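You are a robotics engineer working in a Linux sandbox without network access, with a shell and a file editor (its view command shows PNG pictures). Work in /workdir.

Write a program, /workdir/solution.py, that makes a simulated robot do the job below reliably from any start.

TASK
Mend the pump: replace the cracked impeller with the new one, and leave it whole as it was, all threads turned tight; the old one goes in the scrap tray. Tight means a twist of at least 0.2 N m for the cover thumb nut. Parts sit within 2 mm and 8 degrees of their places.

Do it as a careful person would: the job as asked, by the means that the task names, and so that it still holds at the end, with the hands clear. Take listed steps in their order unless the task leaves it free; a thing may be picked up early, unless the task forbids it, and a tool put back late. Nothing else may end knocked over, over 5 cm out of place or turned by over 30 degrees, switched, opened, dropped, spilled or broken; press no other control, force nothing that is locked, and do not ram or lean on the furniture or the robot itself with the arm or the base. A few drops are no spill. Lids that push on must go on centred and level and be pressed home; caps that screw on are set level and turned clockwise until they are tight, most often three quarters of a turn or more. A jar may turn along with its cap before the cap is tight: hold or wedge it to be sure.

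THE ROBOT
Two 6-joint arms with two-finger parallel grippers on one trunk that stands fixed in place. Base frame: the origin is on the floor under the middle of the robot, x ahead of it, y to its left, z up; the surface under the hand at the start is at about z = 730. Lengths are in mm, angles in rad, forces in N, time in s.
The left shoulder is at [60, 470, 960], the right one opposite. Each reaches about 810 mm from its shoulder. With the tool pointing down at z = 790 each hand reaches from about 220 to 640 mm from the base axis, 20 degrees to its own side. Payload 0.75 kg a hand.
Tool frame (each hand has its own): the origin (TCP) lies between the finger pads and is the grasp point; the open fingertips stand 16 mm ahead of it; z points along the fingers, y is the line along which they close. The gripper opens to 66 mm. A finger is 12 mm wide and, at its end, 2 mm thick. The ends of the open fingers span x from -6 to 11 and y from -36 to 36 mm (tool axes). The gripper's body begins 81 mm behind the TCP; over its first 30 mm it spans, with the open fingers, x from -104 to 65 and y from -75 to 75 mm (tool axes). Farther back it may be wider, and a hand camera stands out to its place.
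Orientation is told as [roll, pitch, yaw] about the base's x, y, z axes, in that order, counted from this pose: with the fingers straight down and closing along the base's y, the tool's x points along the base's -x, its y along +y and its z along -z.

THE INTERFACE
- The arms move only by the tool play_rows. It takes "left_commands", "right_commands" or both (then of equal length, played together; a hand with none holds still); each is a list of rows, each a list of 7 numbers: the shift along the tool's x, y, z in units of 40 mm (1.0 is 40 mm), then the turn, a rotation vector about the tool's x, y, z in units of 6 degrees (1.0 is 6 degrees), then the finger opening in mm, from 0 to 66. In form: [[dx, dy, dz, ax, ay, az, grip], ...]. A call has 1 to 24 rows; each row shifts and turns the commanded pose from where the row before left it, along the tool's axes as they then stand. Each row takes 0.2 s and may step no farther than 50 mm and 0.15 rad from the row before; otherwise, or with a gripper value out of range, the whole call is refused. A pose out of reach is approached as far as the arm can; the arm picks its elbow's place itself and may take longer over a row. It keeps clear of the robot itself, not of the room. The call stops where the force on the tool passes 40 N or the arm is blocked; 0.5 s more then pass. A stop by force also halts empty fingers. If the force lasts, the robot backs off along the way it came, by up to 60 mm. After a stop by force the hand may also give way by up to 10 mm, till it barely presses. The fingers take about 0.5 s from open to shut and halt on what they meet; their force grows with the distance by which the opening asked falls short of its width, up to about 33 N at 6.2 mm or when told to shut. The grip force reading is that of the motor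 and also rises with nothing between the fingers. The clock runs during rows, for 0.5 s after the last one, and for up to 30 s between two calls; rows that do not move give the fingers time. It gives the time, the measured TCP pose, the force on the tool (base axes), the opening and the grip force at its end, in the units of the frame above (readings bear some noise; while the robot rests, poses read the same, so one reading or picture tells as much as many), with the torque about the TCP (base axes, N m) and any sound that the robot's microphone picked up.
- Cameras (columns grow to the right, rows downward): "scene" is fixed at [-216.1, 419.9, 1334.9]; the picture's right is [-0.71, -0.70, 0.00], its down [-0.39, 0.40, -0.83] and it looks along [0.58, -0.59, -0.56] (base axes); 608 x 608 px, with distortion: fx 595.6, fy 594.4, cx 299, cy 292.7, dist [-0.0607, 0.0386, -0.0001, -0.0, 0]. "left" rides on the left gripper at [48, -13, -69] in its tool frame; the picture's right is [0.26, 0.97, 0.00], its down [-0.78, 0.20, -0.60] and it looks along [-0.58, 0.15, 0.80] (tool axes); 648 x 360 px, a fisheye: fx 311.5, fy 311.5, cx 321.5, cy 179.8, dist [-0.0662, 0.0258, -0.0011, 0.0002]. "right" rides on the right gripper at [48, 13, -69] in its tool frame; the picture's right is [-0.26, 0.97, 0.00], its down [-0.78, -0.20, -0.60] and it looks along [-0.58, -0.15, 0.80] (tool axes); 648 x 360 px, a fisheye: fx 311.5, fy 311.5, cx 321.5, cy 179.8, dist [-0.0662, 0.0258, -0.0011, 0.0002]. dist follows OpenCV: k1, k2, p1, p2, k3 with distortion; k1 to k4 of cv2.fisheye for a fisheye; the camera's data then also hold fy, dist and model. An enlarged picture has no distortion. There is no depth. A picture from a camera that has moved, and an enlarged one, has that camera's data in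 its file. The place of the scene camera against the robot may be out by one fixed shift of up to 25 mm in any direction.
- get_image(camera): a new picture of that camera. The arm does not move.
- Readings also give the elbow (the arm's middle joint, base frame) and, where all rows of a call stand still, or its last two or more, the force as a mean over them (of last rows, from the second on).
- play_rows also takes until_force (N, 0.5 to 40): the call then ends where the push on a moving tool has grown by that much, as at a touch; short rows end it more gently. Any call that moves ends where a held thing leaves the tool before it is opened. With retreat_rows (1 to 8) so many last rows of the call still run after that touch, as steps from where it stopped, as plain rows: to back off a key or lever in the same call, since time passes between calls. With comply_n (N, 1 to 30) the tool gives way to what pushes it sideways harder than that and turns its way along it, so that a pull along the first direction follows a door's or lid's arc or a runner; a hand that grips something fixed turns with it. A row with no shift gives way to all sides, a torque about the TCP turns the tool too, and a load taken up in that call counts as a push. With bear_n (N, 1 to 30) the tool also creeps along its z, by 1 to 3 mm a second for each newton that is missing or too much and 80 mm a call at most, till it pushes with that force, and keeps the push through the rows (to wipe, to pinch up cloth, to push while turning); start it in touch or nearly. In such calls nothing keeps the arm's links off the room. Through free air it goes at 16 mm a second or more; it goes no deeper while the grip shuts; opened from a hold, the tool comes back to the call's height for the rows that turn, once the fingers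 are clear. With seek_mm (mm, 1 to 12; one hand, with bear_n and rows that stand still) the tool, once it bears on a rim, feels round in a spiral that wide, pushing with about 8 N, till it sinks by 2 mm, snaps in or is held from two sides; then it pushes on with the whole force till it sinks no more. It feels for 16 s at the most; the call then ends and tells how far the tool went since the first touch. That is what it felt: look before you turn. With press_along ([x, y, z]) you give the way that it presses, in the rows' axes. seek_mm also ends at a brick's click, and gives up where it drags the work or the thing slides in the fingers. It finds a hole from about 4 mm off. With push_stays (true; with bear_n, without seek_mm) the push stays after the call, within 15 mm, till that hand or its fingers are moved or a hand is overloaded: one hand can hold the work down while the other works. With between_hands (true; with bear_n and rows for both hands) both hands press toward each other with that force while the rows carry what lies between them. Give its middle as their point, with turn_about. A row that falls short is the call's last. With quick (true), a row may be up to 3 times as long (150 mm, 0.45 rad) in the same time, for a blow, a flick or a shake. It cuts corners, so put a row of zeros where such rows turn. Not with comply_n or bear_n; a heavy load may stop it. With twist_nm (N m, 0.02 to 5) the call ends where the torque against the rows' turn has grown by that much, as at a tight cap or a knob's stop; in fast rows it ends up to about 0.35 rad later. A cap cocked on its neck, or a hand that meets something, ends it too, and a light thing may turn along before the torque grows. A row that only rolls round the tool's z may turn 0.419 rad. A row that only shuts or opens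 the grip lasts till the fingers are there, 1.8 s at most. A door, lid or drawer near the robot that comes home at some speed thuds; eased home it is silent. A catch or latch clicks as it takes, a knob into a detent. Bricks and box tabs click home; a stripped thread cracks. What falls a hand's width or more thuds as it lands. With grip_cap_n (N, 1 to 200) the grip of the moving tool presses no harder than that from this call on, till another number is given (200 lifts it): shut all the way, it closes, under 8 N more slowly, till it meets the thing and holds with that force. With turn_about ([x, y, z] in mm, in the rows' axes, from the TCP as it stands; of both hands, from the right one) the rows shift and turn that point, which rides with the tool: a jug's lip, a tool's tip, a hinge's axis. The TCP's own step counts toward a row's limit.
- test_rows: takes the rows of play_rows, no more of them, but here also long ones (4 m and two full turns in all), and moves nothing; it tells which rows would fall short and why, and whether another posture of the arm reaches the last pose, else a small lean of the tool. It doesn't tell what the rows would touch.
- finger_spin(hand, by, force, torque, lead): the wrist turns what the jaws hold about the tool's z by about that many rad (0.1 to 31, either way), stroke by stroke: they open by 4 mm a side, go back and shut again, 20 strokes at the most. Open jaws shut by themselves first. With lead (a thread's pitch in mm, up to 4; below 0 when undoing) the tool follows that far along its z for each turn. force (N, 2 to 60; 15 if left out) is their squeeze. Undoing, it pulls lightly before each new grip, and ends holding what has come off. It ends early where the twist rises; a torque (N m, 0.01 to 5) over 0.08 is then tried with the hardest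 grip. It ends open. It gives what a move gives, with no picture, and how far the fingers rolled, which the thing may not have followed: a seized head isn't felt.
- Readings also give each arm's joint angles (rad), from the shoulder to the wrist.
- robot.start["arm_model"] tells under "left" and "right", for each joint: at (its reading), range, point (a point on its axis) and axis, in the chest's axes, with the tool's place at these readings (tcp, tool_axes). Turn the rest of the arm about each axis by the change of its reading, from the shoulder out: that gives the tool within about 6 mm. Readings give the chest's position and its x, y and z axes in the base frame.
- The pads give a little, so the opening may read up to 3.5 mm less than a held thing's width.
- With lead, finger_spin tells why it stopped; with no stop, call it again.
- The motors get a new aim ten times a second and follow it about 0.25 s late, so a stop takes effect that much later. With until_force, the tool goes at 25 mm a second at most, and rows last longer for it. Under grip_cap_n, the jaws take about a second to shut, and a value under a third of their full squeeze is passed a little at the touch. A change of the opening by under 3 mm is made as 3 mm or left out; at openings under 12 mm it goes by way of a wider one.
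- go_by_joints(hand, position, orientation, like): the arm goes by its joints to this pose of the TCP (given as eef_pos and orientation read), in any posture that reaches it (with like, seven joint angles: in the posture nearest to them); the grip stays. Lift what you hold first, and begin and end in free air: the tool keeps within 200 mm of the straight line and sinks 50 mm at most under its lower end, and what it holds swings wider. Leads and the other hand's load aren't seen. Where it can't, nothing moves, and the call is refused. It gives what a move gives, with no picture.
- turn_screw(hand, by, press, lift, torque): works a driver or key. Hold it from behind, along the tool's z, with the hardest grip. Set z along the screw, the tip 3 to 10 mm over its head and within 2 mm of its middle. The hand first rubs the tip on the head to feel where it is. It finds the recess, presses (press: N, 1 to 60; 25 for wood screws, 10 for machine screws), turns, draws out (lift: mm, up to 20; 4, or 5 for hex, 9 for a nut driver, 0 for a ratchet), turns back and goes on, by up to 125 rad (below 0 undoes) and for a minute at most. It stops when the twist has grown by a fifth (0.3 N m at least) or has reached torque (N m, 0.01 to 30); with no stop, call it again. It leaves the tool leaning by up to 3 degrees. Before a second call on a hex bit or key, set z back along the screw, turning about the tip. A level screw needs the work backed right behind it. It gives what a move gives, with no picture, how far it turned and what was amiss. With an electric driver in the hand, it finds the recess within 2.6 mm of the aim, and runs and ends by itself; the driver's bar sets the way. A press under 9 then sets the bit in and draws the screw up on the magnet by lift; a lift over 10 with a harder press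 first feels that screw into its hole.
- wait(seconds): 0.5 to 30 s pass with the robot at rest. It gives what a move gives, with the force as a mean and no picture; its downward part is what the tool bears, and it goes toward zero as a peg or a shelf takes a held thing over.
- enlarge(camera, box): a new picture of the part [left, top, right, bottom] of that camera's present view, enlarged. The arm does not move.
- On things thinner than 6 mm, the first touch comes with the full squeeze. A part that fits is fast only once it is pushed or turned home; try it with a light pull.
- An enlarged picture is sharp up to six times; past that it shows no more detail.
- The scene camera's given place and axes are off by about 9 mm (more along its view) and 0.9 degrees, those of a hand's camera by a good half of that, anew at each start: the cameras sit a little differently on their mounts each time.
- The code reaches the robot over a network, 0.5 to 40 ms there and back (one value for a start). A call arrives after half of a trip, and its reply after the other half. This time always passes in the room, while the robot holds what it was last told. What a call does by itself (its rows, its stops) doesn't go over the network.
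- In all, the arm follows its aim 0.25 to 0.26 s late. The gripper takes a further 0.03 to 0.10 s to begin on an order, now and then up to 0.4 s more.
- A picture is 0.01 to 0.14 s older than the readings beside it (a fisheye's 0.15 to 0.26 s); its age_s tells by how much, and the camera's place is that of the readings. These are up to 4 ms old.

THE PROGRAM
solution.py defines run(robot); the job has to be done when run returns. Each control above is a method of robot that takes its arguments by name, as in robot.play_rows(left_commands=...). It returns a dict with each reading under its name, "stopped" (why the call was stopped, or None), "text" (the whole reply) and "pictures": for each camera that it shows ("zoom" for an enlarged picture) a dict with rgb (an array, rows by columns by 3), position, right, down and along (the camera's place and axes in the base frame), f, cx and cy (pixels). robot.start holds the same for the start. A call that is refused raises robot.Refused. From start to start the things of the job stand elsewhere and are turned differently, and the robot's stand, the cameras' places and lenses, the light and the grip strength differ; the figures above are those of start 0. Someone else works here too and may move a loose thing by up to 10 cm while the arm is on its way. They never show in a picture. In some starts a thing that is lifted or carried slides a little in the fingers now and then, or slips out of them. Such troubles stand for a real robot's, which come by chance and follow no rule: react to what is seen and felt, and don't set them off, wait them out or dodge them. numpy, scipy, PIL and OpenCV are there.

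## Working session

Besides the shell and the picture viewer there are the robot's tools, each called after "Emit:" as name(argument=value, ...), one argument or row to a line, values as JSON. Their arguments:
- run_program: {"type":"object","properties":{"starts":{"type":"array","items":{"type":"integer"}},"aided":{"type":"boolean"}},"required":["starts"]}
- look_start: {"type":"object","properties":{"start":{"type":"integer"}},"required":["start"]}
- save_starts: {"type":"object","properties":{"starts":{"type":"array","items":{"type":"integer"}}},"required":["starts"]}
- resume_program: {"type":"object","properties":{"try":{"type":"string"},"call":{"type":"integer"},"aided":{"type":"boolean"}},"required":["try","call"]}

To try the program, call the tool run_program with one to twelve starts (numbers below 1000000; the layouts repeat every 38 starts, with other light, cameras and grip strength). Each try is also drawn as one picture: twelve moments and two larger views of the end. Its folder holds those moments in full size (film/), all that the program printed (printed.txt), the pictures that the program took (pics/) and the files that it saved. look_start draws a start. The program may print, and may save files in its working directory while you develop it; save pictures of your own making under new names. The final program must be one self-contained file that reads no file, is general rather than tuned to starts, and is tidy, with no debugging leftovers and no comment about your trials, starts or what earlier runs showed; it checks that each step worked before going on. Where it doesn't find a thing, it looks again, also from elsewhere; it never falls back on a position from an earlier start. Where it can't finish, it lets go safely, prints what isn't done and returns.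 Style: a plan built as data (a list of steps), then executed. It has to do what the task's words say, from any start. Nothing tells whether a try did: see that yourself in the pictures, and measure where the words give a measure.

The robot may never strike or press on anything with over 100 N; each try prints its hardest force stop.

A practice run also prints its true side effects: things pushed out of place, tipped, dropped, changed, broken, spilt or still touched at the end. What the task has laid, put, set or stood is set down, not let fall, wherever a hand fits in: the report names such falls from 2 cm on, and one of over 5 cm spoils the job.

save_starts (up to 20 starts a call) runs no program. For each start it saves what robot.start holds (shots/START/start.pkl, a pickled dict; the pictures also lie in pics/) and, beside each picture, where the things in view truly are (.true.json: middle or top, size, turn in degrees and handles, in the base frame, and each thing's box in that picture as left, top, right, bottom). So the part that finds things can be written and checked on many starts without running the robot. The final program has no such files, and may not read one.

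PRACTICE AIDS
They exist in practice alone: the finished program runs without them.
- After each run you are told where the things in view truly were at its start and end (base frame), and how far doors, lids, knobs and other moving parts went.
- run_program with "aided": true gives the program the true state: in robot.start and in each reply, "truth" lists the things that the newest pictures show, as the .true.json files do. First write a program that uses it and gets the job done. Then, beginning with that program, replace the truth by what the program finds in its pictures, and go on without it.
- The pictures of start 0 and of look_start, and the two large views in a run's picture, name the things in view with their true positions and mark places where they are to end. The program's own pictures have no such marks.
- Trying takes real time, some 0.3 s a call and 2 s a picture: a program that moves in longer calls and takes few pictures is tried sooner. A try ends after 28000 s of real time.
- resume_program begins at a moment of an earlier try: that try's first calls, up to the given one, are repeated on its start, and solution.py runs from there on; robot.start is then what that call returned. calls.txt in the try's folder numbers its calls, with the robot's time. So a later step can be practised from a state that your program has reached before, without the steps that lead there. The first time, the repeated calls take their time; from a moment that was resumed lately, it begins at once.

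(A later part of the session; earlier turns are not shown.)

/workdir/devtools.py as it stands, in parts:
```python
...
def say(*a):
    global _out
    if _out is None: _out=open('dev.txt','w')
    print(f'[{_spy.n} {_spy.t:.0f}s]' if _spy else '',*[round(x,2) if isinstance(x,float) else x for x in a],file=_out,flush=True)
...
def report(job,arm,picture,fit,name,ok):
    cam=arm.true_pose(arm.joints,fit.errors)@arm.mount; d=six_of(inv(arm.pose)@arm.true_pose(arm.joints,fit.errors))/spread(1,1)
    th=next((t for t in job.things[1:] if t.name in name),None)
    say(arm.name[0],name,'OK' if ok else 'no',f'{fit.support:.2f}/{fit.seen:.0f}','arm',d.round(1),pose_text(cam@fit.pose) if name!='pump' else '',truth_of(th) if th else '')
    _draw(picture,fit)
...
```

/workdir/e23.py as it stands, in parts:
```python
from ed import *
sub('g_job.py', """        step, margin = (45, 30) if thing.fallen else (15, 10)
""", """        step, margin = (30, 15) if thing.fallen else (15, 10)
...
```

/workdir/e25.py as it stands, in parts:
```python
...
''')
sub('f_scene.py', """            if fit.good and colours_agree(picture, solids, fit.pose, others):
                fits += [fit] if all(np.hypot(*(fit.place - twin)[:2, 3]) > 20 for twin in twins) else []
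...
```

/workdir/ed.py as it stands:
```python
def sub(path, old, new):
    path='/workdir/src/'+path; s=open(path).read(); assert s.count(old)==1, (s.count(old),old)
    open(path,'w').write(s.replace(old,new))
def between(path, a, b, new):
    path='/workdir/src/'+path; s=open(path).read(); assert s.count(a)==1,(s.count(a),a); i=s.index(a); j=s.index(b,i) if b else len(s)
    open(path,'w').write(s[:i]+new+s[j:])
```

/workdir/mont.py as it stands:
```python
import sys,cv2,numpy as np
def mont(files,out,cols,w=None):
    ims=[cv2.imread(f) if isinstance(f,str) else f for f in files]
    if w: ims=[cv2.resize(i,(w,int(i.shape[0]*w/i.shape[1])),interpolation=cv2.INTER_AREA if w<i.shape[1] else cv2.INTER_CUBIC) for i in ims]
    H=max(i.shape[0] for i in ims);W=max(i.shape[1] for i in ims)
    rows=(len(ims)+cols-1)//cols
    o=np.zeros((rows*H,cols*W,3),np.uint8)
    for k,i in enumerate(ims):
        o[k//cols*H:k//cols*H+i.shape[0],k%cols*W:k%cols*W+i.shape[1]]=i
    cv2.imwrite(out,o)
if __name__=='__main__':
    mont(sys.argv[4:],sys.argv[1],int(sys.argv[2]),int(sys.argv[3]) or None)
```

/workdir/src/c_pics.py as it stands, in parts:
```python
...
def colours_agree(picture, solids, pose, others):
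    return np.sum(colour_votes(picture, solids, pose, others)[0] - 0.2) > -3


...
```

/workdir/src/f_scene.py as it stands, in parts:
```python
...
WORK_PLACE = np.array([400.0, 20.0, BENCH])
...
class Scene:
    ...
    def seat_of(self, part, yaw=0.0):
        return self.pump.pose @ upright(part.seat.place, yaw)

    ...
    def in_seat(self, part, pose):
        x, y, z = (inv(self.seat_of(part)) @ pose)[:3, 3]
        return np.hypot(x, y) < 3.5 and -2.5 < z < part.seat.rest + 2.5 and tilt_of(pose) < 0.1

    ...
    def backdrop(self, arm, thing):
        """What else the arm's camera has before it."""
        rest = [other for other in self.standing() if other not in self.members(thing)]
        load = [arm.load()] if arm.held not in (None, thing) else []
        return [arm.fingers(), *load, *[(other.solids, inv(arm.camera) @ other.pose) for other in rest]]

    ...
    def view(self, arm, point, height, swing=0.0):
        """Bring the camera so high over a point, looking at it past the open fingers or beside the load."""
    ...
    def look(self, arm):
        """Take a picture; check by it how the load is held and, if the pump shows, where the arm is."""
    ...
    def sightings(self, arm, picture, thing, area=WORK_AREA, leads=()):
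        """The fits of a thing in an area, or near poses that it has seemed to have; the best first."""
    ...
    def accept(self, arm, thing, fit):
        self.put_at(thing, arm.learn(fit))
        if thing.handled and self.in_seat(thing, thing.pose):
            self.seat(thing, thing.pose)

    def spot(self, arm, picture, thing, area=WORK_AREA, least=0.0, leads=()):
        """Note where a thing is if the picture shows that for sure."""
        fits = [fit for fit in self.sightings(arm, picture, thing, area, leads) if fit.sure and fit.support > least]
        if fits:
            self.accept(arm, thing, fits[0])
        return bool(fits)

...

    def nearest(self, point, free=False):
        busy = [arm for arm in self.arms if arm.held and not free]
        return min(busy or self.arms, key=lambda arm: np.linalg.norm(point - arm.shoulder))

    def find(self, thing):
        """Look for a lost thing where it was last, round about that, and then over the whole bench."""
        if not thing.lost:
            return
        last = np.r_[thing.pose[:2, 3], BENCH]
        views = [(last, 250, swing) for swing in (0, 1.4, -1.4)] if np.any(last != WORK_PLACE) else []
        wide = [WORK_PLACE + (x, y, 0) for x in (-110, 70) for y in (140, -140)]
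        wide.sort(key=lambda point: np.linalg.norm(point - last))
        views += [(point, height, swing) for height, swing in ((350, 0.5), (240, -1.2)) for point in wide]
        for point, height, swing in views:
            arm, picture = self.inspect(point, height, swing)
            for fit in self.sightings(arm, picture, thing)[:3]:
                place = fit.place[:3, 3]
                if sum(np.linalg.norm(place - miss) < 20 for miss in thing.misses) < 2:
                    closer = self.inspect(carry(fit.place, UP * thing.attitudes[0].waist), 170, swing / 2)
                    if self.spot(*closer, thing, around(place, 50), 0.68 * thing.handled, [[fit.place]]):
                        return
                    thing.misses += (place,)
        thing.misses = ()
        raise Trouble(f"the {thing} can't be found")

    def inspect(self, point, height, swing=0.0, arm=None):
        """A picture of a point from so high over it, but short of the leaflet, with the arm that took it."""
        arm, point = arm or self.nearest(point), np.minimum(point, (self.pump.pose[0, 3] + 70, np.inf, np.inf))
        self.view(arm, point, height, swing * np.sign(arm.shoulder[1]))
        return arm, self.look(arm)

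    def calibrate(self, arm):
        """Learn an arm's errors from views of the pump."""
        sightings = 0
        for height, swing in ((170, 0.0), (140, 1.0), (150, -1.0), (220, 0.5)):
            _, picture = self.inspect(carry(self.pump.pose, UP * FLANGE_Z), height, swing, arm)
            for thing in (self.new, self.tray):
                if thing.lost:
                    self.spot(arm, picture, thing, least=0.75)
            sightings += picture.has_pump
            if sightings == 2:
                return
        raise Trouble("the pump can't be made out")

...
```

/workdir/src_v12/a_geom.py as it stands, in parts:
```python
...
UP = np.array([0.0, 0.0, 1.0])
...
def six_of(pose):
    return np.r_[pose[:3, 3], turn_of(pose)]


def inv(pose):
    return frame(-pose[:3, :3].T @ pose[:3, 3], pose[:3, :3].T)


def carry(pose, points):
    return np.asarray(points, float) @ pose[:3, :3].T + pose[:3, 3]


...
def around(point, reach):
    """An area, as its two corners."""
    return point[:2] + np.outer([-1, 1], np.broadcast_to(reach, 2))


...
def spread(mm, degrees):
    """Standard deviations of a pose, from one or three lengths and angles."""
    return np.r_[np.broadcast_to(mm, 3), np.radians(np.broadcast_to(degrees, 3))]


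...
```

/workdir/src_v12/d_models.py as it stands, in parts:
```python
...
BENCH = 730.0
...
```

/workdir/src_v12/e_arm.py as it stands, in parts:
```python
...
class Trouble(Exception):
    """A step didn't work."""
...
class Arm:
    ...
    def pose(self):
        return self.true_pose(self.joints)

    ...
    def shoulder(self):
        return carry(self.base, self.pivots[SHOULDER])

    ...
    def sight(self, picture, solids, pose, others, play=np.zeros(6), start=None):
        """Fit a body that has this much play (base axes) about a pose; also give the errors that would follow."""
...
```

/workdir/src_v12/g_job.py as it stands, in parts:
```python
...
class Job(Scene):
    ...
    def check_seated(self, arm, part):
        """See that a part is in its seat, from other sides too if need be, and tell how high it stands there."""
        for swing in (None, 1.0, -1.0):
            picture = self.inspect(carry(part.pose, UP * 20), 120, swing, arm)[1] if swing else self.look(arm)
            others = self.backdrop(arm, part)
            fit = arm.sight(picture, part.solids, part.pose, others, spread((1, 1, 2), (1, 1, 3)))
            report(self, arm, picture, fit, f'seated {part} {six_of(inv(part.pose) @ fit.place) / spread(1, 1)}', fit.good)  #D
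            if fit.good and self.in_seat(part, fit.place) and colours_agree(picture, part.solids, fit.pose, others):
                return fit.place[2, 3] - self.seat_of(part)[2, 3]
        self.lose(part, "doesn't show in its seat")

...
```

```bash
cd /workdir && cat src/d_models.py src/e_arm.py
```

```text
# ---------------------------------------------------------------- the parts

BENCH = 730.0
STUD_Y = 54.0
SHAFT_Z = 52.0
FLANGE_Z = 80.0
TRAY_FLOOR = 4.0
LOZENGE = hull(circle(38, sides=64), circle(11, (0, STUD_Y)), circle(11, (0, -STUD_Y)))
PAD_MIDDLE = (3.0, 0, 11)       # where the fingers hold a thing, in the tool frame
ON_AXIS = (0.4, 0, 11)          # where they hold one that is to be spun
YAWS = np.radians(np.arange(0, 360, 15))
LEANS = (0.0, 0.12, 0.24, 0.36, -0.12, -0.24)
STEEP_LEANS = (0.0, 0.3, 0.55, 0.66)


def spot(colour, radius, height, at=(0, 0), **options):
    """A flat disc, such as a hole seen from above."""
    return Solid(colour, circle(radius, at, 48 if radius > 10 else 16), height - 0.01, height, **options)


def make_pump():
    bore = (30, SHAFT_Z - 0.5)
    solids = [Solid(BLUE, oblong(55.7, 71, 2.5), 0, 3.3),
              Solid(BLUE, circle(24), 3, 45, sure=0),
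              Solid(BRASS, circle(37.9, sides=48), 45, 72, sure=0.5, bore=bore),
              Solid(BRASS, LOZENGE, 70.4, FLANGE_Z, bore=bore),
              spot(SHADE, 34.8, FLANGE_Z + 0.02, bore=bore), spot(BRASS, 33.3, FLANGE_Z + 0.04, bore=bore)]
    for side in (-1, 1):
        port = frame((0, 0, 60.5), turn([0, side * np.pi / 2, 0]))
        solids += [Solid(BRASS, circle(9.1, sides=16), 30, 65.3, pose=port, sure=0.3),
                   Solid(STEEL, circle(3, (0, side * STUD_Y), 12), FLANGE_Z, 95, sure=0.5, step=0.7),
                   Solid(STEEL, circle(8.5, (side * 41.4, 56.5), 20), 3, 7.7),
                   Solid(STEEL, circle(8.5, (side * 41.4, -56.5), 20), 3, 7.7)]
    return solids


def make_cover():
    return [Solid(BRASS, LOZENGE, 0, 5), Solid(BRASS, circle(15), 5, 20.5),
            *[spot(MIRROR, 3.7, 5.02, (0, side * STUD_Y), step=0.7) for side in (-1, 1)]]


def make_nut():
    return [Solid(MIRROR, circle(13), 4.7, 14, step=1), Solid(STEEL, circle(8.6, sides=24), 0, 4.7, sure=0.5, step=1),
            *[spot(SHADE, 3.2, height, sure=0.5, step=0.5) for height in (-0.02, 14.02)]]


def make_impeller(colour):
    solids = [Solid(colour, circle(11.5), 0, 27.5), Solid(BRASS, circle(9), 27.5, 42.7, sure=0.6, step=1),
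              Solid(BRASS, circle(9), 42.7, 44, circle(7.6), step=1)]
    blade = np.array([[10, -2.7], [26, -1.6], [26, 1.6], [10, 2.7]])
    for k in range(6):
        pose = upright((0, 0, 0), (k + 0.5) * np.pi / 3)
        solids += [Solid(colour, outline, 0, 27.5, pose=pose) for outline in (blade, circle(2.5, (26.5, 0), 10))]
    return solids


def make_tray():
    return [Solid(RED, oblong(57.5, 47.5, 6), 0, 22, oblong(60, 50, 6), bore=(46, TRAY_FLOOR))]


def make_fingers(opening):
    fingers = []
    for side in (-1, 1):
        def section(back, front, inner, outer):
            low, high = np.sort(side * (opening / 2 + np.array([inner, outer])))
            return np.array([[back, low], [front, low], [front, high], [back, high]])

        knuckle = section(-11.9, 15, 2.8, 14.6)
        tip = Solid(DARK, knuckle, -15, 16, section(-1.25, 8.75, 0, 1.5), step=0.7)
        tip.samples[tip.samples[:, 2] < -10, 12] = 0
        fingers += [tip, Solid(DARK, section(-20, 22, 4, 32), -50, -15, knuckle, sure=0, step=50),
                    Solid(DARK, section(-22, 26, 8, 44), -81, -50, section(-20, 22, 4, 32), sure=0, step=50)]
    return fingers


@dataclass(eq=False)
class Seat:
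    place: tuple            # of the part's foot, in the pump's frame
    entry: float            # how far above that the part first meets its guide
    rest: float             # how far above that it comes to rest, before any screwing
    period: float           # the turn after which the part fits the same


@dataclass(eq=False)
class Attitude:
    tilt: float             # of a thing that lies in this way
    waist: float            # how far up its axis the fingers then take it
    marks: list             # rings that give it away: colour, height, inner and outer radius, least and most share


@dataclass(eq=False)
class Box:
    half_x: float
    half_y: float
    radius: float           # of its upright edges
    height: float
    at: tuple = (0, 0, 0)


@dataclass(eq=False)
class Thing:
    name: str
    solids: list
    bulk: list              # boxes that it fills
    attitudes: list         # upright first
    period: float           # the turn after which it looks the same, or 0 if it is round
    width: float = 0.0      # of what the fingers take it by
    grip_force: float = 200.0
    soft: bool = False
    seat: Seat = None       # where it belongs in the pump
    seated: bool = False
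    handled: bool = False
    lost: bool = True       # whether pose is only where to begin looking
    pose: np.ndarray = None
    undone: float = 0.0     # how far a nut is turned back from tight
    misses: tuple = ()      # places where it seemed to be, but a closer look didn't show it

    def __str__(self):
        return self.name

    @property
    def points(self):
        points = np.vstack([solid.samples[:, :3] for solid in self.solids])
        return points[::len(points) // 60]

    @property
    def attitude(self):
        return min(self.attitudes, key=lambda attitude: abs(attitude.tilt - tilt_of(self.pose)))

    @property
    def fallen(self):
        return self.attitude.tilt > 0

    @property
    def way_up(self):
        """The attitudes from upright to its present one."""
        return self.attitudes[:self.attitudes.index(self.attitude) + 1]

    def lying(self, attitude, extra=0.0):
        """Its pose when it touches a level in an attitude, or tilted further, with its waist over the origin."""
        pose = tipped(attitude.tilt + extra) @ frame(-UP * attitude.waist)
        return raised(pose, -min(carry(pose, solid.samples[:, :3])[:, 2].min() for solid in self.solids))

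    def settled(self, level):
        """The pose into which it falls from its present one."""
        attitude = self.attitude
        yaw = np.arctan2(self.pose[1, 2], self.pose[0, 2]) if 0 < attitude.tilt < np.pi else yaw_of(self.pose)
        return upright((*carry(self.pose, UP * attitude.waist)[:2], level), yaw) @ self.lying(attitude)

    def hold(self, yaw, lean, attitude, pad=PAD_MIDDLE):
        """Its pose in the frame of a tool that takes it; a leaning tool is raised by the dip of its fingertips."""
        tool = pointing_down(UP * (0 if attitude.tilt else 7 * np.sin(abs(lean))), yaw, lean)
        return frame(pad) @ inv(tool) @ tipped(attitude.tilt) @ frame(-UP * attitude.waist)

    def holds(self, attitude):
        """The ways of taking it. A fallen thing is taken from the side of its top, to be turned upright."""
        if not attitude.tilt:
            return np.array([self.hold(yaw, lean, attitude) for lean in LEANS for yaw in YAWS])
        yaws = YAWS[::2] if attitude.tilt == np.pi else [0.0]
        return np.array([self.hold(yaw + back * np.pi, lean if back else -lean, attitude)
                         for lean in STEEP_LEANS for yaw in yaws for back in (0, 1)])


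def impeller(name, colour, grip_force):
    attitudes = [Attitude(0, 35, [(BRASS, 44, 0, 6, 0.6, 1), (colour, 20, 13, 28, 0.35, 1),
                                  (colour, 14, 42, 50, 0, 0.25), (BRASS, 44, 20, 36, 0, 0.15)]),
                 Attitude(np.pi / 2, 37, [(BRASS, 30, 0, 6, 0.6, 1), (colour, 30, 12, 36, 0.15, 1),
                                          (BRASS, 30, 20, 36, 0, 0.15)]),
                 Attitude(2.39, 39, [(colour, 25, 16, 40, 0.2, 1), (colour, 25, 64, 72, 0, 0.1)])]
    return Thing(name, make_impeller(colour), [Box(29, 29, 29, 28), Box(9, 9, 9, 44)], attitudes, np.pi / 3, 18,
                 grip_force=grip_force, soft=True, seat=Seat((0, 0, SHAFT_Z), 28, 0, np.pi / 3))


def thumb_nut(name, side):
    ring = [(SHADE, 14, 0, 2, 0.6, 1), (SHADE, 14, 6, 10, 0, 0.15), (STEEL, 14, 6, 10, 0.4, 1)]
    knurl = [(BUSY, 20, 0, 8, 0.7, 1), (STEEL, 20, 0, 6, 0.6, 1)]
    attitudes = [Attitude(0, 6.8, ring), Attitude(np.pi / 2, 9.35, knurl), Attitude(np.pi, 5.3, ring)]
    return Thing(name, make_nut(), [Box(13, 13, 13, 14)], attitudes, 0, 26,
                 seat=Seat((0, side * STUD_Y, FLANGE_Z + 5), 11, 6, np.pi / 6))


def pump_cover():
    marks = [(BRASS, 5, 0, 34, 0.85, 1), (BRASS, 5, 72, 84, 0, 0.1)]
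    bulk = [Box(38, 38, 38, 5), Box(22, 65, 22, 5), Box(15, 15, 15, 21)]
    return Thing("cover", make_cover(), bulk, [Attitude(0, 12.3, marks)], np.pi, 30,
                 seat=Seat((0, 0, FLANGE_Z), 16, 0, 2 * np.pi))


def pump_body():
    marks = [(BRASS, 83, 0, 34, 0.85, 1), (BLUE, 3, 0, 60, 0.15, 1), (BRASS, 70, 80, 96, 0, 0.05)]
    bulk = [Box(56, 71, 3, 3.3), Box(66, 10, 1, 70), Box(38, 38, 38, FLANGE_Z), Box(22, 67, 22, FLANGE_Z),
            *[Box(3, 3, 3, 95, (0, y, 0)) for y in (-STUD_Y, STUD_Y)],
            *[Box(8.5, 8.5, 8.5, 8, (x, y, 0)) for x in (-41.4, 41.4) for y in (-56.5, 56.5)]]
    return Thing("pump", make_pump(), bulk, [Attitude(0, FLANGE_Z, marks)], np.pi)


def scrap_tray():
    marks = [(RED, 10, 0, 42, 0.7, 1), (RED, 12, 88, 100, 0, 0.05)]
    bulk = [Box(60, 50, 6, TRAY_FLOOR), *[Box(2, 50, 1, 22, (x, 0, 0)) for x in (-58, 58)],
            *[Box(60, 2, 1, 22, (0, y, 0)) for y in (-48, 48)]]
    return Thing("scrap tray", make_tray(), bulk, [Attitude(0, 0, marks)], np.pi)


def on_pump(pose):
    return pose[2, 3] > BENCH + 45


def gap(points, pose, bulk):
    """The least distance from points (along their last axis but one) to the boxes of a bulk."""
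    points, gaps = carry(inv(pose), points), []
    for box in bulk:
        x, y, z = np.moveaxis(points - box.at, -1, 0)
        dx, dy = np.abs(x) - box.half_x + box.radius, np.abs(y) - box.half_y + box.radius
        aside = np.hypot(np.maximum(dx, 0), np.maximum(dy, 0)) + np.minimum(np.maximum(dx, dy), 0) - box.radius
        gaps.append(np.maximum(aside, z - box.height).min(-1))
    return np.min(gaps, 0)


def fingertips(opening):
    return np.array([(x, side * opening / 2, 16) for x in (-1, 9) for side in (-1, 1)])


def hand_points(opening):
    """Points that outline a hand in its tool frame, all but the very ends of the fingers."""
    z = np.linspace(12, -81, 11)
    back, front, out = (np.interp(-z, [-16, 15, 45, 81], values)
                        for values in ([-1, -12, -20, -30], [9, 15, 22, 30], [1.5, 15, 33, 44]))
    half = [np.c_[x, opening / 2 + out * share, z] for x in (back, front) for share in (1, 0.3)]
    half.append([(30, 75, -81), (-30, 75, -81), (45, 30, -56), (72, 30, -60), (72, 0, -60), (-65, 25, -95),
                 (-104, 25, -95), (-60, 25, -150), (55, 25, -110), (50, 25, -150)])
    return np.vstack([*half, np.vstack(half) * (1, -1, 1)])
# ---------------------------------------------------------------- the arms

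MOVING_JOINTS = [0, 1, 3, 4, 5, 6]
SHOULDER = 1
LAGS = np.array([[-4, -35, -5, -3, -4, -3], [4, 10, 11, 3, 3, 3]]) / 1000   # by joint, turning either way
STRAIGHT, FULL_STRETCH = 605.5, 594.0   # from shoulder to wrist
FULL_ROLL = 2.8
NEGLIGIBLE = np.array([0.6, 1.5, 1.5, 1.5, 1.5, 3]) / 1000


class Trouble(Exception):
    """A step didn't work."""


class Moved(Trouble):
    """A thing has turned up in another place."""


class Arm:
    """One arm: its kinematics, what its camera has shown of their errors, and its moves."""

    def __init__(self, robot, name):
        self.robot, self.name = robot, name
        model, chest = robot.start["arm_model"][name], np.array(robot.start["chest position"])
        self.rest = np.array(model["at"])[MOVING_JOINTS]
        self.pivots = np.array(model["point"])[MOVING_JOINTS] + chest
        self.axes = unit(np.array(model["axis"])[MOVING_JOINTS])
        self.tool = frame(model["tcp"] + chest, Rotation.from_matrix(np.transpose(model["tool_axes"])).as_matrix())
        self.lags, self.grip, self.held, self.hold = LAGS.copy(), 66.0, None, None
        self.note(robot.start)
        self.command = self.seen_from = self.reading
        self.mount = inv(self.reading) @ Picture(robot.start["pictures"][name]).pose
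        self.errors = np.zeros(18)
        self.doubt = np.diag(np.r_[np.radians([0.4, 0.7, 0.7, 2, 2, 3]), spread(7, 0.4), spread(0.5, 0.3)] ** 2)

    def note(self, reply):
        self.reply = reply
        axes = Rotation.from_euler("xyz", reply[self.name + "_orientation"]).as_matrix() @ FINGERS_DOWN
        self.reading = frame(reply[self.name + "_eef_pos"], axes)
        self.joints = self.solve(self.reading, np.array(reply[self.name + "_joint angles"])[MOVING_JOINTS])
        self.opening = reply[self.name + "_opening"]
        self.push = reply[self.name + "_ft_force"][2]
        self.twist = reply[self.name + "_moment"][2]
        self.pinch = reply[self.name + "_finger_force"]
        return reply

    def forward(self, joints):
        """The tool's pose at these joint angles, and its Jacobian."""
        pose, axes, pivots = np.eye(4), [], []
        for axis, pivot, turned in zip(self.axes, self.pivots, turn(self.axes * (joints - self.rest)[:, None])):
            axes.append(pose[:3, :3] @ axis)
            pivots.append(carry(pose, pivot))
            pose = pose @ frame(pivot - turned @ pivot, turned)
        pose = pose @ self.tool
        return pose, np.c_[np.cross(axes, pose[:3, 3] - pivots), axes].T

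    def solve(self, goal, joints):
        for _ in range(40):
            pose, jacobian = self.forward(joints)
            step = np.linalg.solve(jacobian, np.r_[goal[:3, 3] - pose[:3, 3], turn_of(goal @ inv(pose))])
            joints = joints + step * min(1, 0.3 / (np.abs(step).max() + 1e-12))
            joints[2] = max(joints[2], 0.2)
            if np.abs(step).max() < 1e-6:
                break
        return joints

    def true_pose(self, joints, errors=None):
        """Where the tool really is: errors are joint offsets, a shift of the base, and a local rest."""
        errors = self.errors if errors is None else errors
        return nudge(errors[6:12]) @ self.forward(joints + errors[:6])[0] @ nudge(errors[12:])

    def true_joints(self, goal, near=None):
        if near is None:
            hand = np.sign(self.axes[0, 2])
            near = np.array([hand * self.azimuth(wrist_of(goal)), 0.5, 1.2, 0, 1.4, -hand * self.wrist(goal)[1]])
        offsets = self.errors[:6]
        return self.solve(inv(self.base) @ goal @ inv(nudge(self.errors[12:])), near + offsets) - offsets

    @property
    def base(self):
        return nudge(self.errors[6:12])

    @property
    def pose(self):
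        return self.true_pose(self.joints)

    @property
    def camera(self):
        return self.pose @ self.mount

    @property
    def lag(self):
        """How far each joint's command lies beyond the joint."""
        return self.solve(self.command, self.joints) - self.joints

    @property
    def shoulder(self):
        return carry(self.base, self.pivots[SHOULDER])

    def azimuth(self, place):
        away = place - self.shoulder
        return np.arctan2(away[..., 1], away[..., 0])

    def stretch(self, tool):
        """How far the wrist has to be from the shoulder."""
        return np.linalg.norm(wrist_of(tool) - self.shoulder, axis=-1)

    def wrist(self, tool):
        """How far the wrist has to bend, and to roll the hand from looking straight away from the shoulder."""
        away, stretch = wrist_of(tool) - self.shoulder, self.stretch(tool)
        slope = (np.arcsin(away[..., 2] / stretch) - np.arccos(np.minimum(stretch / STRAIGHT, 1)))[..., None]
        forearm = np.cos(slope) * unit(away * (1, 1, 0)) + np.sin(slope) * UP
        x, y, z = np.moveaxis(np.sum(forearm[..., None] * tool[..., :3, :3], -2), -1, 0)
        return np.arccos(np.clip(z, -1, 1)), np.arctan2(-y, -x)

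    def reaches(self, tool):
        bend, roll = self.wrist(tool)
        return (self.stretch(tool) < FULL_STRETCH - 2) & (abs(roll) < FULL_ROLL + 0.01) & (abs(bend - 1.2) < 0.85)

    def eased(self, tool):
        """The pose, drawn in toward the shoulder as far as the arm needs."""
        away = wrist_of(tool) - self.shoulder
        excess = np.hypot(*away[:2]) - np.sqrt((FULL_STRETCH - 4) ** 2 - away[2] ** 2)
        return frame(-max(excess, 0) * unit(away * (1, 1, 0))) @ tool

    # ---- seeing

    def look(self):
        """A picture, once the arm has come to rest. The local part of its errors fades with travel."""
        self.note(self.robot.wait(seconds=0.5))
        gone = six_of(inv(self.seen_from) @ self.reading)
        kept = np.exp(-(np.linalg.norm(gone[:3]) + 100 * np.linalg.norm(gone[3:]) + 10) / 150)
        fade = np.r_[np.ones(12), np.full(6, kept)]
        self.seen_from, self.errors = self.reading, self.errors * fade
        fresh = np.r_[np.zeros(12), spread(0.7, 0.25) ** 2] * (1 - fade ** 2)
        self.doubt = self.doubt * np.outer(fade, fade) + np.diag(fresh)
        return Picture(self.robot.get_image(camera=self.name)["pictures"][self.name])

    def fingers(self):
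        """The fingers as a body in the camera's frame."""
        return make_fingers(self.opening), inv(self.mount)

    def load(self):
        """The held thing as a body in the camera's frame; a soft one is squashed along the closing line."""
        share = min((self.opening + 0.5 + self.pinch / 28) / self.held.width, 1) if self.held.soft else 1
        squash = inv(self.hold) @ np.diag([1, share, 1, 1]) @ self.hold
        return placed(self.held.solids, squash), inv(self.mount) @ self.hold

    def find_mount(self, picture):
        """Place the camera on the hand by the fingers in its picture."""
        solids, guess = self.fingers()
        shifts = [(x, y, z) for x, y in ((0, 0), (-5, -5), (-5, 5), (5, -5), (5, 5)) for z in (-14, 0, 14)]
        fits = [Fit(picture, solids, guess, spread(6, 0.4), (), inv(guess), (30, 20, 10, 5, 3, 2), frame(shift) @ guess)
                for shift in shifts]
        fit = max(fits, key=lambda fit: fit.support)
        say('mount', self.name, fit.support, inv(fit.pose)[:3, 3])  #D
        if fit.support > 0.68:
            self.mount = inv(fit.pose)
        return fit.support > 0.68

    def sight(self, picture, solids, pose, others, play=np.zeros(6), start=None):
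        """Fit a body that has this much play (base axes) about a pose; also give the errors that would follow."""
        guess, axes = inv(self.camera) @ pose, np.kron(np.eye(2), pose[:3, :3])
        slopes = np.stack([six_of(inv(self.true_pose(self.joints, self.errors + step) @ self.mount @ guess) @ pose)
                           for step in np.eye(18) * 1e-4], 1) / 1e-4
        doubt = slopes @ self.doubt @ slopes.T + axes.T @ np.diag(play ** 2) @ axes
        fits = [Fit(picture, solids, guess, doubt, others)] if start is None else []
        if not fits or (fits[0].support < 0.75 and np.trace(doubt[:3, :3]) > 4 ** 2):
            start = slid(picture, solids, guess, others, 50)[1] if fits else start
            fits.append(Fit(picture, solids, guess, doubt, others, start=start, reaches=(14, 10, 8, 5, 3, 2)))
        fit = max(fits, key=lambda fit: fit.merit)
        gain = self.doubt @ slopes.T @ np.linalg.inv(doubt)
        fit.errors = self.errors + gain @ six_of(inv(guess) @ fit.pose)
        fit.error_doubt = self.doubt - gain @ (doubt - fit.doubt) @ gain.T
        fit.place = self.true_pose(self.joints, fit.errors) @ self.mount @ fit.pose
        return fit

    def learn(self, fit):
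        """Correct the arm's errors by a sighting, and tell where the body is."""
        self.errors, self.doubt = fit.errors, fit.error_doubt
        return fit.place

    # ---- moving

    def play(self, poses, grips=None, **options):
        """Command these poses, a row each."""
        grips = grips or [self.grip] * len(poses)
        for k in range(0, len(poses), 24):
            path = [self.command, *poses[k:k + 24]]
            rows = [[*np.round(six_of(inv(a) @ b) / spread(40, 6), 6).tolist(), float(grip)]
                    for a, b, grip in zip(path, path[1:], grips[k:])]
            reply = self.note(self.robot.play_rows(**{self.name + "_commands": rows}, **options))
            self.command, self.grip = path[-1], rows[-1][6]
            if reply["stopped"] or "out of reach" in reply["text"]:
                say('STOP', reply["stopped"] or reply["text"][-420:-150])  #D
                self.command = self.reading
                raise Trouble(reply["stopped"] or "a pose is out of reach")

    def line(self, start, end, stride=40):
        """Poses on a straight way between two sets of joint angles."""
        a, b = self.forward(start)[0], self.forward(end)[0]
        count = int(max(np.linalg.norm(b[:3, 3] - a[:3, 3]) / stride, np.linalg.norm(turn_of(inv(a) @ b)) / 0.14)) + 1
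        while True:
            poses = [frame(a[:3, 3] + (b[:3, 3] - a[:3, 3]) * k, self.forward(start + (end - start) * k)[0][:3, :3])
                     for k in np.linspace(0, 1, count + 1)]
            if all(np.linalg.norm(turn_of(inv(p) @ q)) < 0.145 for p, q in zip(poses, poses[1:])):
                return poses[1:]
            count += 1

    def shift(self, change, stride=40, eager=1.0, free=True):
        """Change the joints by so much along a straight line, first taking up their friction.

        With eager under 1, only that share of it is taken up, and a joint that is already taut stays so.
        """
        before, lag, ways = self.joints, self.lag, (change > 0).astype(int)
        short = self.lags[ways, range(6)] - lag
        taut = before + lag + eager * short * (short * change > 0 if eager < 1 else change != 0)
        poses = self.line(before + lag, taut) + self.line(taut, taut + change, stride)
        self.play(poses + poses[-1:])
        if free:
            surprise = (self.lag - self.lags[ways, range(6)]) * ((self.joints - before) * np.sign(change) > 0.004)
            self.lags += 0.45 * np.clip(surprise, -0.02, 0.02)
            self.lags[ways, range(6)] += 0.2 * np.clip(surprise, -0.02, 0.02)
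            self.lags = np.clip(self.lags, LAGS - 0.06, LAGS + 0.06)

    def step(self, goal, stride=40, free=True):
        """Go straight to a pose; slowly, with a load that has slid toward the fingertips."""
        if self.stretch(goal) > FULL_STRETCH + 7:
            raise Trouble("a pose is out of reach")
        change = self.true_joints(goal) - self.joints
        change[np.abs(change) < NEGLIGIBLE] = 0
        self.shift(change, min(stride, 12) if self.loose else stride, free=free)

    def miss(self, goal, point):
        """How far a point of the tool, and the tool's turn, are from the goal's."""
        return np.r_[carry(goal, point) - carry(self.pose, point), turn_of(goal @ inv(self.pose))]

    def settle(self, goal, within, point=(0, 0, 12), short=0.0):
        """Trim the pose, by the joints that follow best, till it is within these bounds of the goal.

        With short, it stays so far above the goal, on the arc along which the shoulder alone would sink it.
        """
        for count in range(7):
            miss, jacobian = self.miss(goal, point), self.forward(self.joints)[1]
            jacobian[:3] += np.cross(jacobian[3:].T, self.pose[:3, :3] @ point).T
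            if short:
                arc = jacobian[:, SHOULDER] / jacobian[2, SHOULDER] * (1, 1, 0, 1, 1, 1)
                miss = miss - arc * miss[2] + np.r_[UP * short, 0, 0, 0]
                jacobian = jacobian - np.outer(arc, jacobian[2])
            if np.all(np.abs(miss) < within) or count == 6 or self.push > 18:
                say('   settled', count, miss[:3], np.degrees(miss[3:]))  #D
                return
            for joints in ([0, 2, 3, 4, 5], [0, 1, 2, 3, 4, 5]):
                change, part = np.zeros(6), jacobian[:, joints] / within[:, None]
                change[joints] = np.linalg.solve(part.T @ part + 200 * np.eye(len(joints)), part.T @ (miss / within))
                if np.all(np.abs(miss - jacobian @ change) < 0.6 * within):
                    break
            self.shift(np.where(np.abs(change) < NEGLIGIBLE / 2, 0, 0.8 * change), eager=0.6)

    def sink(self, depth):
        """Lower the command by the shoulder alone; friction keeps the other joints as they were trimmed."""
        change = -depth / self.forward(self.joints)[1][2, SHOULDER] * np.eye(6)[SHOULDER]
        self.shift(change, stride=2, eager=0.9, free=False)

    def squeeze(self, opening, **options):
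        """Take the tension out of the joints, then move the fingers."""
        poses = self.line(self.joints + self.lag, self.joints + self.lags.mean(0))
        self.play(poses + poses[-1:], [self.grip] * len(poses) + [opening], **options)

    @property
    def empty(self):
        return self.opening < 4

    @property
    def loose(self):
        return bool(self.held) and carry(self.hold, UP * self.held.attitude.waist)[2] > PAD_MIDDLE[2] + 5

    def spin(self, angle):
        """Turn a hand that points down about its own axis."""
        count = int(abs(angle) / 0.41) + 1
        self.play([self.command @ upright((0, 0, 0), -angle * (k + 1) / count) for k in range(count)])

    def swing(self, angle, point):
        """Turn a leaning hand's closing line about a point of the tool, with the shoulder and elbow at rest."""
        start, joints, lag, poses = self.pose, self.joints, self.lag, []
        light = np.eye(6)[[0, 3, 4, 5]]

        def fault(change, way):
            pose = self.true_pose(joints + change @ light)
            return np.r_[carry(pose - start, point)[:2], 100 * (pose[:3, 1] - way)]

        for share in np.linspace(0, 1, int(abs(angle) / 0.11) + 2)[1:]:
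            change = least_squares(fault, np.zeros(4), args=[turn(UP * angle * share) @ start[:3, 1]]).x @ light
            joints, lag = joints + change, np.where(light.sum(0), np.clip(lag + 3 * change, *self.lags), lag)
            poses.append(self.forward(joints + lag)[0])
        self.play(poses)
```

```bash
cd /workdir && cat build.py; ls; ls runs | tail -40; cat mkstate.py; cat ed.py
```

```text
"""build.py final | dev [resume_folder call] [steps=N] [x=file]"""
import sys,glob,re
src='\n\n'.join(open(f).read().strip('\n')+'\n' for f in sorted(glob.glob('/workdir/src/[a-y]_*.py')))
a=sys.argv[1:]
if a[0]=='final':
    src=''.join(l for l in src.splitlines(True) if not l.rstrip().endswith('#D'))
else:
    opt=dict(x.split('=') for x in a if '=' in x); a=[x for x in a if '=' not in x]
    src+=open('/workdir/devtools.py').read()+f"\nRESUME={(a[1],int(a[2])) if len(a)>1 else None}\nSTEPS={opt.get('steps')}\n"
    if 'x' in opt: src+=open(opt['x']).read()
compile(src,'solution.py','exec'); open('/workdir/solution.py','w').write(src); print(len(src.splitlines()),'lines')
an1.py
an2.py
an3.py
ba.py
build.py
cases.pkl
d_models_old.py
devtools.py
dv.py
e1.py
e10.py
e11.py
e12.py
e13.py
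e14.py
e15.py
e16.py
e17.py
e18.py
e19.py
e2.py
e20.py
e21.py
e22.py
e23.py
e24.py
e25.py
e3.py
e4.py
e5.py
e6.py
e7.py
e8.py
e9.py
ed.py
final_v12.py
final_v4.py
fit1.pkl
fit2.pkl
lib0.py
mkstate.py
mont.py
mount_src.pkl
mount_src_v7.pkl
o1.txt
o2.txt
pics
places.py
res_a.pkl
res_base.pkl
rp.py
rs.sh
runs
shots
sim.py
sim_all.txt
solution.py
src
src_v0
src_v1
src_v10
src_v11
src_v12
src_v2
src_v3
src_v4
src_v5
src_v6
src_v7
src_v8
src_v9
start0
t1.py
t10.py
t11.py
t12.py
t13.py
t14.py
t15.py
t16.py
t17.py
t18.py
t19.py
t2.py
t20.py
t21.py
t22.py
t23.py
t24.py
t25.py
t3.py
t30.py
t31.py
t32.py
t4.py
t40.py
t41.py
t42.py
t43.py
t44.py
t45.py
t46.py
t46a.py
t47.py
t48.py
t5.py
t50.py
t51.py
t52.py
t53.py
t54.py
t55.py
t56.py
t6.py
t7.py
t8.py
t9.py
tab.py
v
vis0.py
x1.py
x2.py
x3.py
x4.py
x5.py
x6.py
x7.py
x8.py
x_drop.py
x_seek.py
x_tail3.py
x_tail4.py
z.pkl
036_start30
036_start35
037_start24
037_start27
037_start30
037_start37
038_start30
039_start10
039_start15
039_start18
039_start21
039_start26
039_start28
039_start32
039_start33
040_start33
041_start18
042_start18
043_start105
043_start111
043_start76
043_start81
043_start83
043_start84
043_start88
043_start99
044_start76
045_start76
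046_start76
047_start76
048_start120
048_start121
048_start122
048_start123
048_start124
048_start125
048_start126
048_start127
048_start128
048_start129
from dv import *
run,n,left=sys.argv[1],int(sys.argv[2]),int(sys.argv[3])
L={e['n']:e for e in loadlog('runs/'+run)}; st=L[n]['state']; st['left']=left
pickle.dump(st,open(f'runs/{run}/state{n}.pkl','wb'))
def sub(path, old, new):
    path='/workdir/src/'+path; s=open(path).read(); assert s.count(old)==1, (s.count(old),old)
    open(path,'w').write(s.replace(old,new))
def between(path, a, b, new):
    path='/workdir/src/'+path; s=open(path).read(); assert s.count(a)==1,(s.count(a),a); i=s.index(a); j=s.index(b,i) if b else len(s)
    open(path,'w').write(s[:i]+new+s[j:])
```

```bash
cd /workdir && cat devtools.py; cat dv.py; cat x_drop.py
```

```text
import pickle, time, os, glob, json
np.set_printoptions(precision=2,suppress=True,linewidth=200)
_out=None; _spy=None
def say(*a):
    global _out
    if _out is None: _out=open('dev.txt','w')
    print(f'[{_spy.n} {_spy.t:.0f}s]' if _spy else '',*[round(x,2) if isinstance(x,float) else x for x in a],file=_out,flush=True)
def _raw(f):
    d=json.load(open(f[:-4]+'.json')); d['rgb']=cv2.imread(f)[...,::-1].copy(); return d
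class Spy:
    def __init__(s,robot,resume=None):
        global _spy
        _spy=s; s._r=robot; s.Refused=robot.Refused; s.n=0; s.t=0; s.old=[]; s.f=open('log.pkl','wb'); s.known={}; s.truth=None
        s.start=robot.start
        if resume:
            e=pickle.load(open(f'/workdir/runs/{resume[0]}/log.pkl','rb')); s.start=dict(e['r'])
            s.start['pictures']={k:dict(v,rgb=cv2.imdecode(v['rgb'],1)) for k,v in e['pics'].items()}
        s._add('start',{},s.start)
        if resume: s.n=resume[1]
    def _add(s,name,kw,r):
        rr={k:v for k,v in r.items() if k!='pictures'}; s.t=r.get('time_s',s.t); s.truth=r.get('truth') or s.truth
        pics={k:dict(v,rgb=cv2.imencode('.png',v['rgb'])[1]) for k,v in (r.get('pictures') or {}).items()}
        pickle.dump(dict(n=s.n,name=name,kw=kw,r=rr,pics=pics,state=state_of(_job) if pics and _job else None),s.f); s.f.flush()
    def __getattr__(s,name):
        def f(**kw):
            s.n+=1
            r=getattr(s._r,name)(**kw); s._add(name,kw,r); return r
        return f
_job=None
def state_of(job):
    return dict(arms=[{k:(v.name if k=='held' and v else v) for k,v in vars(a).items() if k not in('robot','reply')} for a in job.arms],
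                things=[{k:v for k,v in vars(t).items() if k in('seated','lost','pose','undone','handled','misses')} for t in job.things])
def load_state(job,st):
    for t,d in zip(job.things,st['things']): vars(t).update(d)
    for a,d in zip(job.arms,st['arms']):
        vars(a).update(d); a.held=next((t for t in job.things if t.name==d['held']),None)
def dev_robot(robot): return Spy(robot,RESUME)
def dev_plan(job,plan):
    global _job
    _job=job
    if RESUME:
        st=pickle.load(open(f'/workdir/runs/{RESUME[0]}/state{RESUME[1]}.pkl','rb')); load_state(job,st)
        plan=plan[len(plan)-st['left']:]
    if STEPS: 
        global _cut
        _cut=max(len(plan)-STEPS,0); plan=plan[:STEPS]
    if 'experiment' in globals(): plan=[('experiment',experiment,job)]
    return plan
_cut=0
def dev_done(job,plan):
    st=state_of(job); st['left']=len(plan)-1+_cut; pickle.dump(st,open(f'state{_spy.n}.pkl','wb')); say('DONE',plan[0][0],'cpu',time.process_time())
_names={'left thumb nut':'cover thumb nut','right thumb nut':'cover thumb nut','cover':'pump cover'}
def truth_of(thing):
    c=[t for t in _spy.truth or [] if t['name']==_names.get(thing.name,thing.name)]
    if not c: return ''
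    arm=_job.holder(thing); P=arm.pose@arm.hold if arm else thing.pose
    t=min(c,key=lambda t:np.linalg.norm(np.array(t['centre'])-P[:3,3]))
    return f"T({t['centre'][0]:.0f},{t['centre'][1]:.0f},{t['centre'][2]:.0f} y{wrap(t['yaw']+90,360):.0f} t{t['tilt']})"
def pose_text(P): return f"({P[0,3]:.1f},{P[1,3]:.1f},{P[2,3]:.1f} y{np.degrees(yaw_of(P)):.1f} t{np.degrees(tilt_of(P)):.1f})"
def report(job,arm,picture,fit,name,ok):
    cam=arm.true_pose(arm.joints,fit.errors)@arm.mount; d=six_of(inv(arm.pose)@arm.true_pose(arm.joints,fit.errors))/spread(1,1)
    th=next((t for t in job.things[1:] if t.name in name),None)
    say(arm.name[0],name,'OK' if ok else 'no',f'{fit.support:.2f}/{fit.seen:.0f}','arm',d.round(1),pose_text(cam@fit.pose) if name!='pump' else '',truth_of(th) if th else '')
    _draw(picture,fit)
def report_hold(job,arm,picture,fit):
    H=arm.mount@fit.pose; w=carry(H,UP*arm.held.attitude.waist)
    say(arm.name[0],'hold',arm.held,f'{fit.support:.2f}/{fit.seen:.0f}','waist',w.round(1),'change',(turn_of(H@inv(arm.hold))*57.3).round(1),pose_text(arm.pose@H),truth_of(arm.held),'open',arm.opening)
    _draw(picture,fit)
def _draw(p,fit):
    p.fits=getattr(p,'fits',[])+[fit]; draw(p,p.fits,'')
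def draw(p,fits,name,sc=2):
    if _spy.old: return
    im=cv2.resize(np.clip(p.rgb[...,::-1]*170,0,255).astype(np.uint8),None,fx=sc,fy=sc,interpolation=cv2.INTER_CUBIC)
    for f in fits:
        if not hasattr(f,'misses'): continue
        px=p.project(carry(f.pose,f.edges.points))
        for q,m,c in zip(px,f.misses,f.clear):
            cv2.circle(im,tuple(np.round(((q+.5)*sc-.5)*16).astype(int)),16,(0,255,0) if c>.25 and abs(m)<1.2 else (255,0,255),-1,cv2.LINE_AA,4)
    cv2.putText(im,f'{_spy.n} {name}',(10,30),0,1,(0,255,255),2)
    cv2.imwrite(f'fit{_spy.n:04d}.jpg',im)
def brief(a):
    r,h=a.reply,a.name
    return f"F={r[h+'_ft_force']} M={r[h+'_moment']} open={r[h+'_opening']} ff={r[h+'_finger_force']} lag={(a.lag*1000).round()}"
import glob,json,pickle,sys,copy,time
from mont import mont
def say(*a): pass
for f in sorted(glob.glob(__import__('os').environ.get('SRC','src')+'/[a-y]_*.py')): exec(compile(open(f).read(),f,'exec'))
np.set_printoptions(precision=2,suppress=True,linewidth=200)
def loadraw(f):
    d=json.load(open(f[:-4]+'.json')); d['rgb']=cv2.imread(f)[...,::-1].copy(); return d
def loadpic(f):
    d=loadraw(f); p=Picture(d); p.raw=d['rgb']; return p
def loadlog(d):
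    f=open(d+'/log.pkl','rb'); L=[]
    while True:
        try: e=pickle.load(f)
        except Exception: break
        L+= e if isinstance(e,list) else [e]
    return L
class FakeRobot:
    def __init__(s,d,L=None):
        s.start=dict((L or loadlog(d))[0]['r']); s.start['pictures']={h:loadraw(f'{d}/pics/000_{h}.png') for h in('left','right','scene')}
shifted=placed
def draw(p,fits,sc=2,box=None):
    im=cv2.resize(p.raw[...,::-1],None,fx=sc,fy=sc,interpolation=cv2.INTER_CUBIC)
    for f in fits:
        if not hasattr(f,'misses'): continue
        px=p.project(carry(f.pose,f.edges.points))
        for q,m,c in zip(px,f.misses,f.clear):
            cv2.circle(im,tuple(np.round(((q+.5)*sc-.5)*16).astype(int)),16,(0,255,0) if c>.25 and abs(m)<1.2 else (255,0,255),-1,cv2.LINE_AA,4)
    if box: im=im[box[1]*sc:box[3]*sc,box[0]*sc:box[2]*sc]
    return im
def classim(p):
    pal=np.array([[160,160,160],[0,200,255],[255,80,0],[0,0,255],[0,0,0],[0,0,0],[0,0,0],[0,0,0]],np.float32)
    return (p.colours@pal).clip(0,255).astype(np.uint8)
def plot(series,size=(520,400),title=''):
    im=np.full((size[1],size[0],3),255,np.uint8); A=np.vstack([np.c_[x,y] for x,y in series]); lo,hi=A.min(0),A.max(0); hi=np.maximum(hi,lo+1e-9)
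    f=lambda p:(int(45+(p[0]-lo[0])/(hi[0]-lo[0])*(size[0]-60)),int(size[1]-25-(p[1]-lo[1])/(hi[1]-lo[1])*(size[1]-45)))
    for k in(0,1):
        st=10**np.floor(np.log10((hi[k]-lo[k])/2)); st*=1 if (hi[k]-lo[k])/st<10 else 2
        for v in np.arange(np.ceil(lo[k]/st),hi[k]/st)*st:
            a,b=(lo.copy(),hi.copy()); a[k]=b[k]=v; cv2.line(im,f(a),f(b),(120,)*3 if abs(v)<1e-9 else (225,)*3)
            cv2.putText(im,'%g'%round(v,5),(f(a)[0]-10,size[1]-8) if k==0 else (2,f(a)[1]+4),0,.38,(0,0,0))
    C=[(255,0,0),(0,140,0),(0,0,255),(200,0,200),(0,160,200),(0,0,0),(160,160,0),(100,100,255)]
    for i,(x,y) in enumerate(series):
        for p in zip(x,y): cv2.circle(im,f(p),2,C[i%8],-1)
    cv2.putText(im,title,(50,13),0,.45,(0,0,0)); return im
def logpic(e):
    v=list(e['pics'].values())[0]; d=dict(v,rgb=cv2.imdecode(v['rgb'],1)); p=Picture(d); p.raw=d['rgb']; return p
def wire(p,polys,pose,im=None,sc=1,col=(0,255,0)):
    if im is None: im=cv2.resize(p.raw[...,::-1],None,fx=sc,fy=sc,interpolation=cv2.INTER_CUBIC)
    for P in polys:
        px=(p.project(carry(pose,P))+.5)*sc-.5
        cv2.polylines(im,[np.round(px*16).astype(np.int32)],True,col,1,cv2.LINE_AA,4)
    return im
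def ring(o,z): return np.c_[o,np.full(len(o),z)]
def fake(L):
    R=FakeRobot.__new__(FakeRobot); R.start=dict(L[0]['r']); R.start['pictures']={k:dict(v,rgb=cv2.imdecode(v['rgb'],1)) for k,v in L[0]['pics'].items()}; return R
def tpose(t): return upright(np.array(t['centre'])-[0,0,t['size'][2]/2],np.radians(t['yaw']+90))
def joblog(d):
    L=loadlog(d); job=Job(fake(L)); return {e['n']:e for e in L},job
def at(job,L,n):
    "the job's state when picture n was taken"
    e=L[n]; st=e['state']
    for t,d in zip(job.things,st['things']): vars(t).update(d)
    for a,d in zip(job.arms,st['arms']):
        vars(a).update(d); a.held=next((t for t in job.things if t.name==d['held']),None)
    return job.arms[e['kw']['camera']=='right'],logpic(e)
for _n in('report','report_hold','truth_of','brief','dev_done'): globals()[_n]=lambda *a:''

def drop(job, thing, pose):
    job.find(thing)
    if not job.holder(thing):
        job.fetch(thing, np.array([pose @ upright((0,0,0), yaw) for yaw in YAWS]))
    arm = job.holder(thing)
    _, _, target = job.choose(thing, np.array([pose @ upright((0,0,0), yaw) for yaw in YAWS]), 0.0) or (0,0,pose)
    job.travel(arm, target @ inv(arm.hold))
    arm.squeeze(thing.width + 14, grip_cap_n=200)
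    arm.note(job.robot.wait(seconds=1.0))
    arm.step(arm.eased(raised(arm.pose, 30)))
    thing.pose, arm.held, thing.lost, thing.handled = target, None, True, True
    job.recover()
    say('DROPPED', thing, pose_text(target))
```

```bash
cd /workdir && cat > e26.py <<'EOF'
from ed import *
sub('f_scene.py', '''    def nearest(self, point, free=False):''', '''    def sits(self, arm, picture, part, pose):
        """The fit of a part in its seat near this pose, if the picture shows it there."""
        others = self.backdrop(arm, part)
        fit = arm.sight(picture, part.solids, pose, others, spread((1, 1, 2), (1, 1, 3)))
        report(self, arm, picture, fit, f'seated {part} {six_of(inv(pose) @ fit.place) / spread(1, 1)}', fit.good)  #D
        if fit.good and self.in_seat(part, fit.place) and colours_agree(picture, part.solids, fit.pose, others):
            return fit
        return None

    def fell_back(self, part):
        """Whether a lost impeller has slid down the shaft, where little of it shows in the bore's shadow."""
        for swing in (0.0, 1.0, -1.0):
            arm, picture = self.inspect(carry(self.seat_of(part), UP * 20), 130, swing)
            fits = [self.sits(arm, picture, part, self.seat_of(part, yaw)) for yaw in np.arange(0, part.period, 0.18)]
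            if any(fits):
                self.accept(arm, part, max(filter(None, fits), key=lambda fit: fit.merit))
                return True
        return False

    def nearest(self, point, free=False):''')
between('f_scene.py', '''        if not thing.lost:
            return
        last =''', '''    def calibrate''', '''        if not thing.lost:
            return
        if thing.soft and thing.handled and thing.worth_a_look(self.seat_of(thing)[:3, 3]) and self.fell_back(thing):
            return
        last = np.r_[thing.pose[:2, 3], BENCH]
        views = [(last, 250, swing) for swing in (0, 1.4, -1.4)] if np.any(last != WORK_PLACE) else []
        wide = [WORK_PLACE + (x, y, 0) for x in (-110, 70) for y in (140, -140)]
        wide.sort(key=lambda point: np.linalg.norm(point - last))
        views += [(point, height, swing) for height, swing in ((350, 0.5), (240, -1.2)) for point in wide]
        for point, height, swing in views:
            arm, picture = self.inspect(point, height, swing)
            for fit in self.sightings(arm, picture, thing)[:3]:
                place = fit.place[:3, 3]
                if thing.worth_a_look(place):
                    thing.misses += (place,)
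                    closer = self.inspect(carry(fit.place, UP * thing.attitudes[0].waist), 170, swing / 2)
                    if self.spot(*closer, thing, around(place, 50), 0.68 * thing.handled, [[fit.place]]):
                        thing.misses = thing.misses[:-1]
                        return
        thing.misses = ()
        raise Trouble(f"the {thing} can't be found")

    def inspect(self, point, height, swing=0.0, arm=None):
        """A picture of a point from so high over it, between platform and leaflet, with the arm that took it."""
        point = np.r_[np.clip(point[:2], (235, -340), (self.pump.pose[0, 3] + 70, 340)), point[2]]
        arm = arm or self.nearest(point)
        self.view(arm, point, height, swing * np.sign(arm.shoulder[1]))
        return arm, self.look(arm)

''')
sub('d_models.py', '''    def lying(self, attitude, extra=0.0):''', '''    def worth_a_look(self, place):
        return sum(np.linalg.norm(place - miss) < 20 for miss in self.misses) < 2

    def lying(self, attitude, extra=0.0):''')
between('g_job.py', '''            others = self.backdrop(arm, part)
            fit = arm.sight(picture, part.solids, part.pose''', '''                return fit.place[2, 3] - self.seat_of''', '''            fit = self.sits(arm, picture, part, part.pose)
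            if fit:
''')
EOF
python e26.py && cat > x9.py <<'EOF'

def probe(job, label):
    for swing in (0.0, 1.0, -1.0):
        arm, picture = job.inspect(carry(job.seat_of(job.old), UP * 20), 130, swing)
        say('PROBE', label, swing)
_mp = make_plan
def make_plan(job):
    p = _mp(job)
    return p[:4] + [('probe old', probe, job, 'old')] + p[4:5] + [('probe empty', probe, job, 'empty')] + p[5:6] + [('probe new', probe, job, 'new')]
EOF
python build.py dev x=x9.py && python -c "
import json
for s in (130,131,132,133,134,135,136,137): print(s, s%38)"
```

```text
1876 lines
130 16
131 17
132 18
133 19
134 20
135 21
136 22
137 23
```

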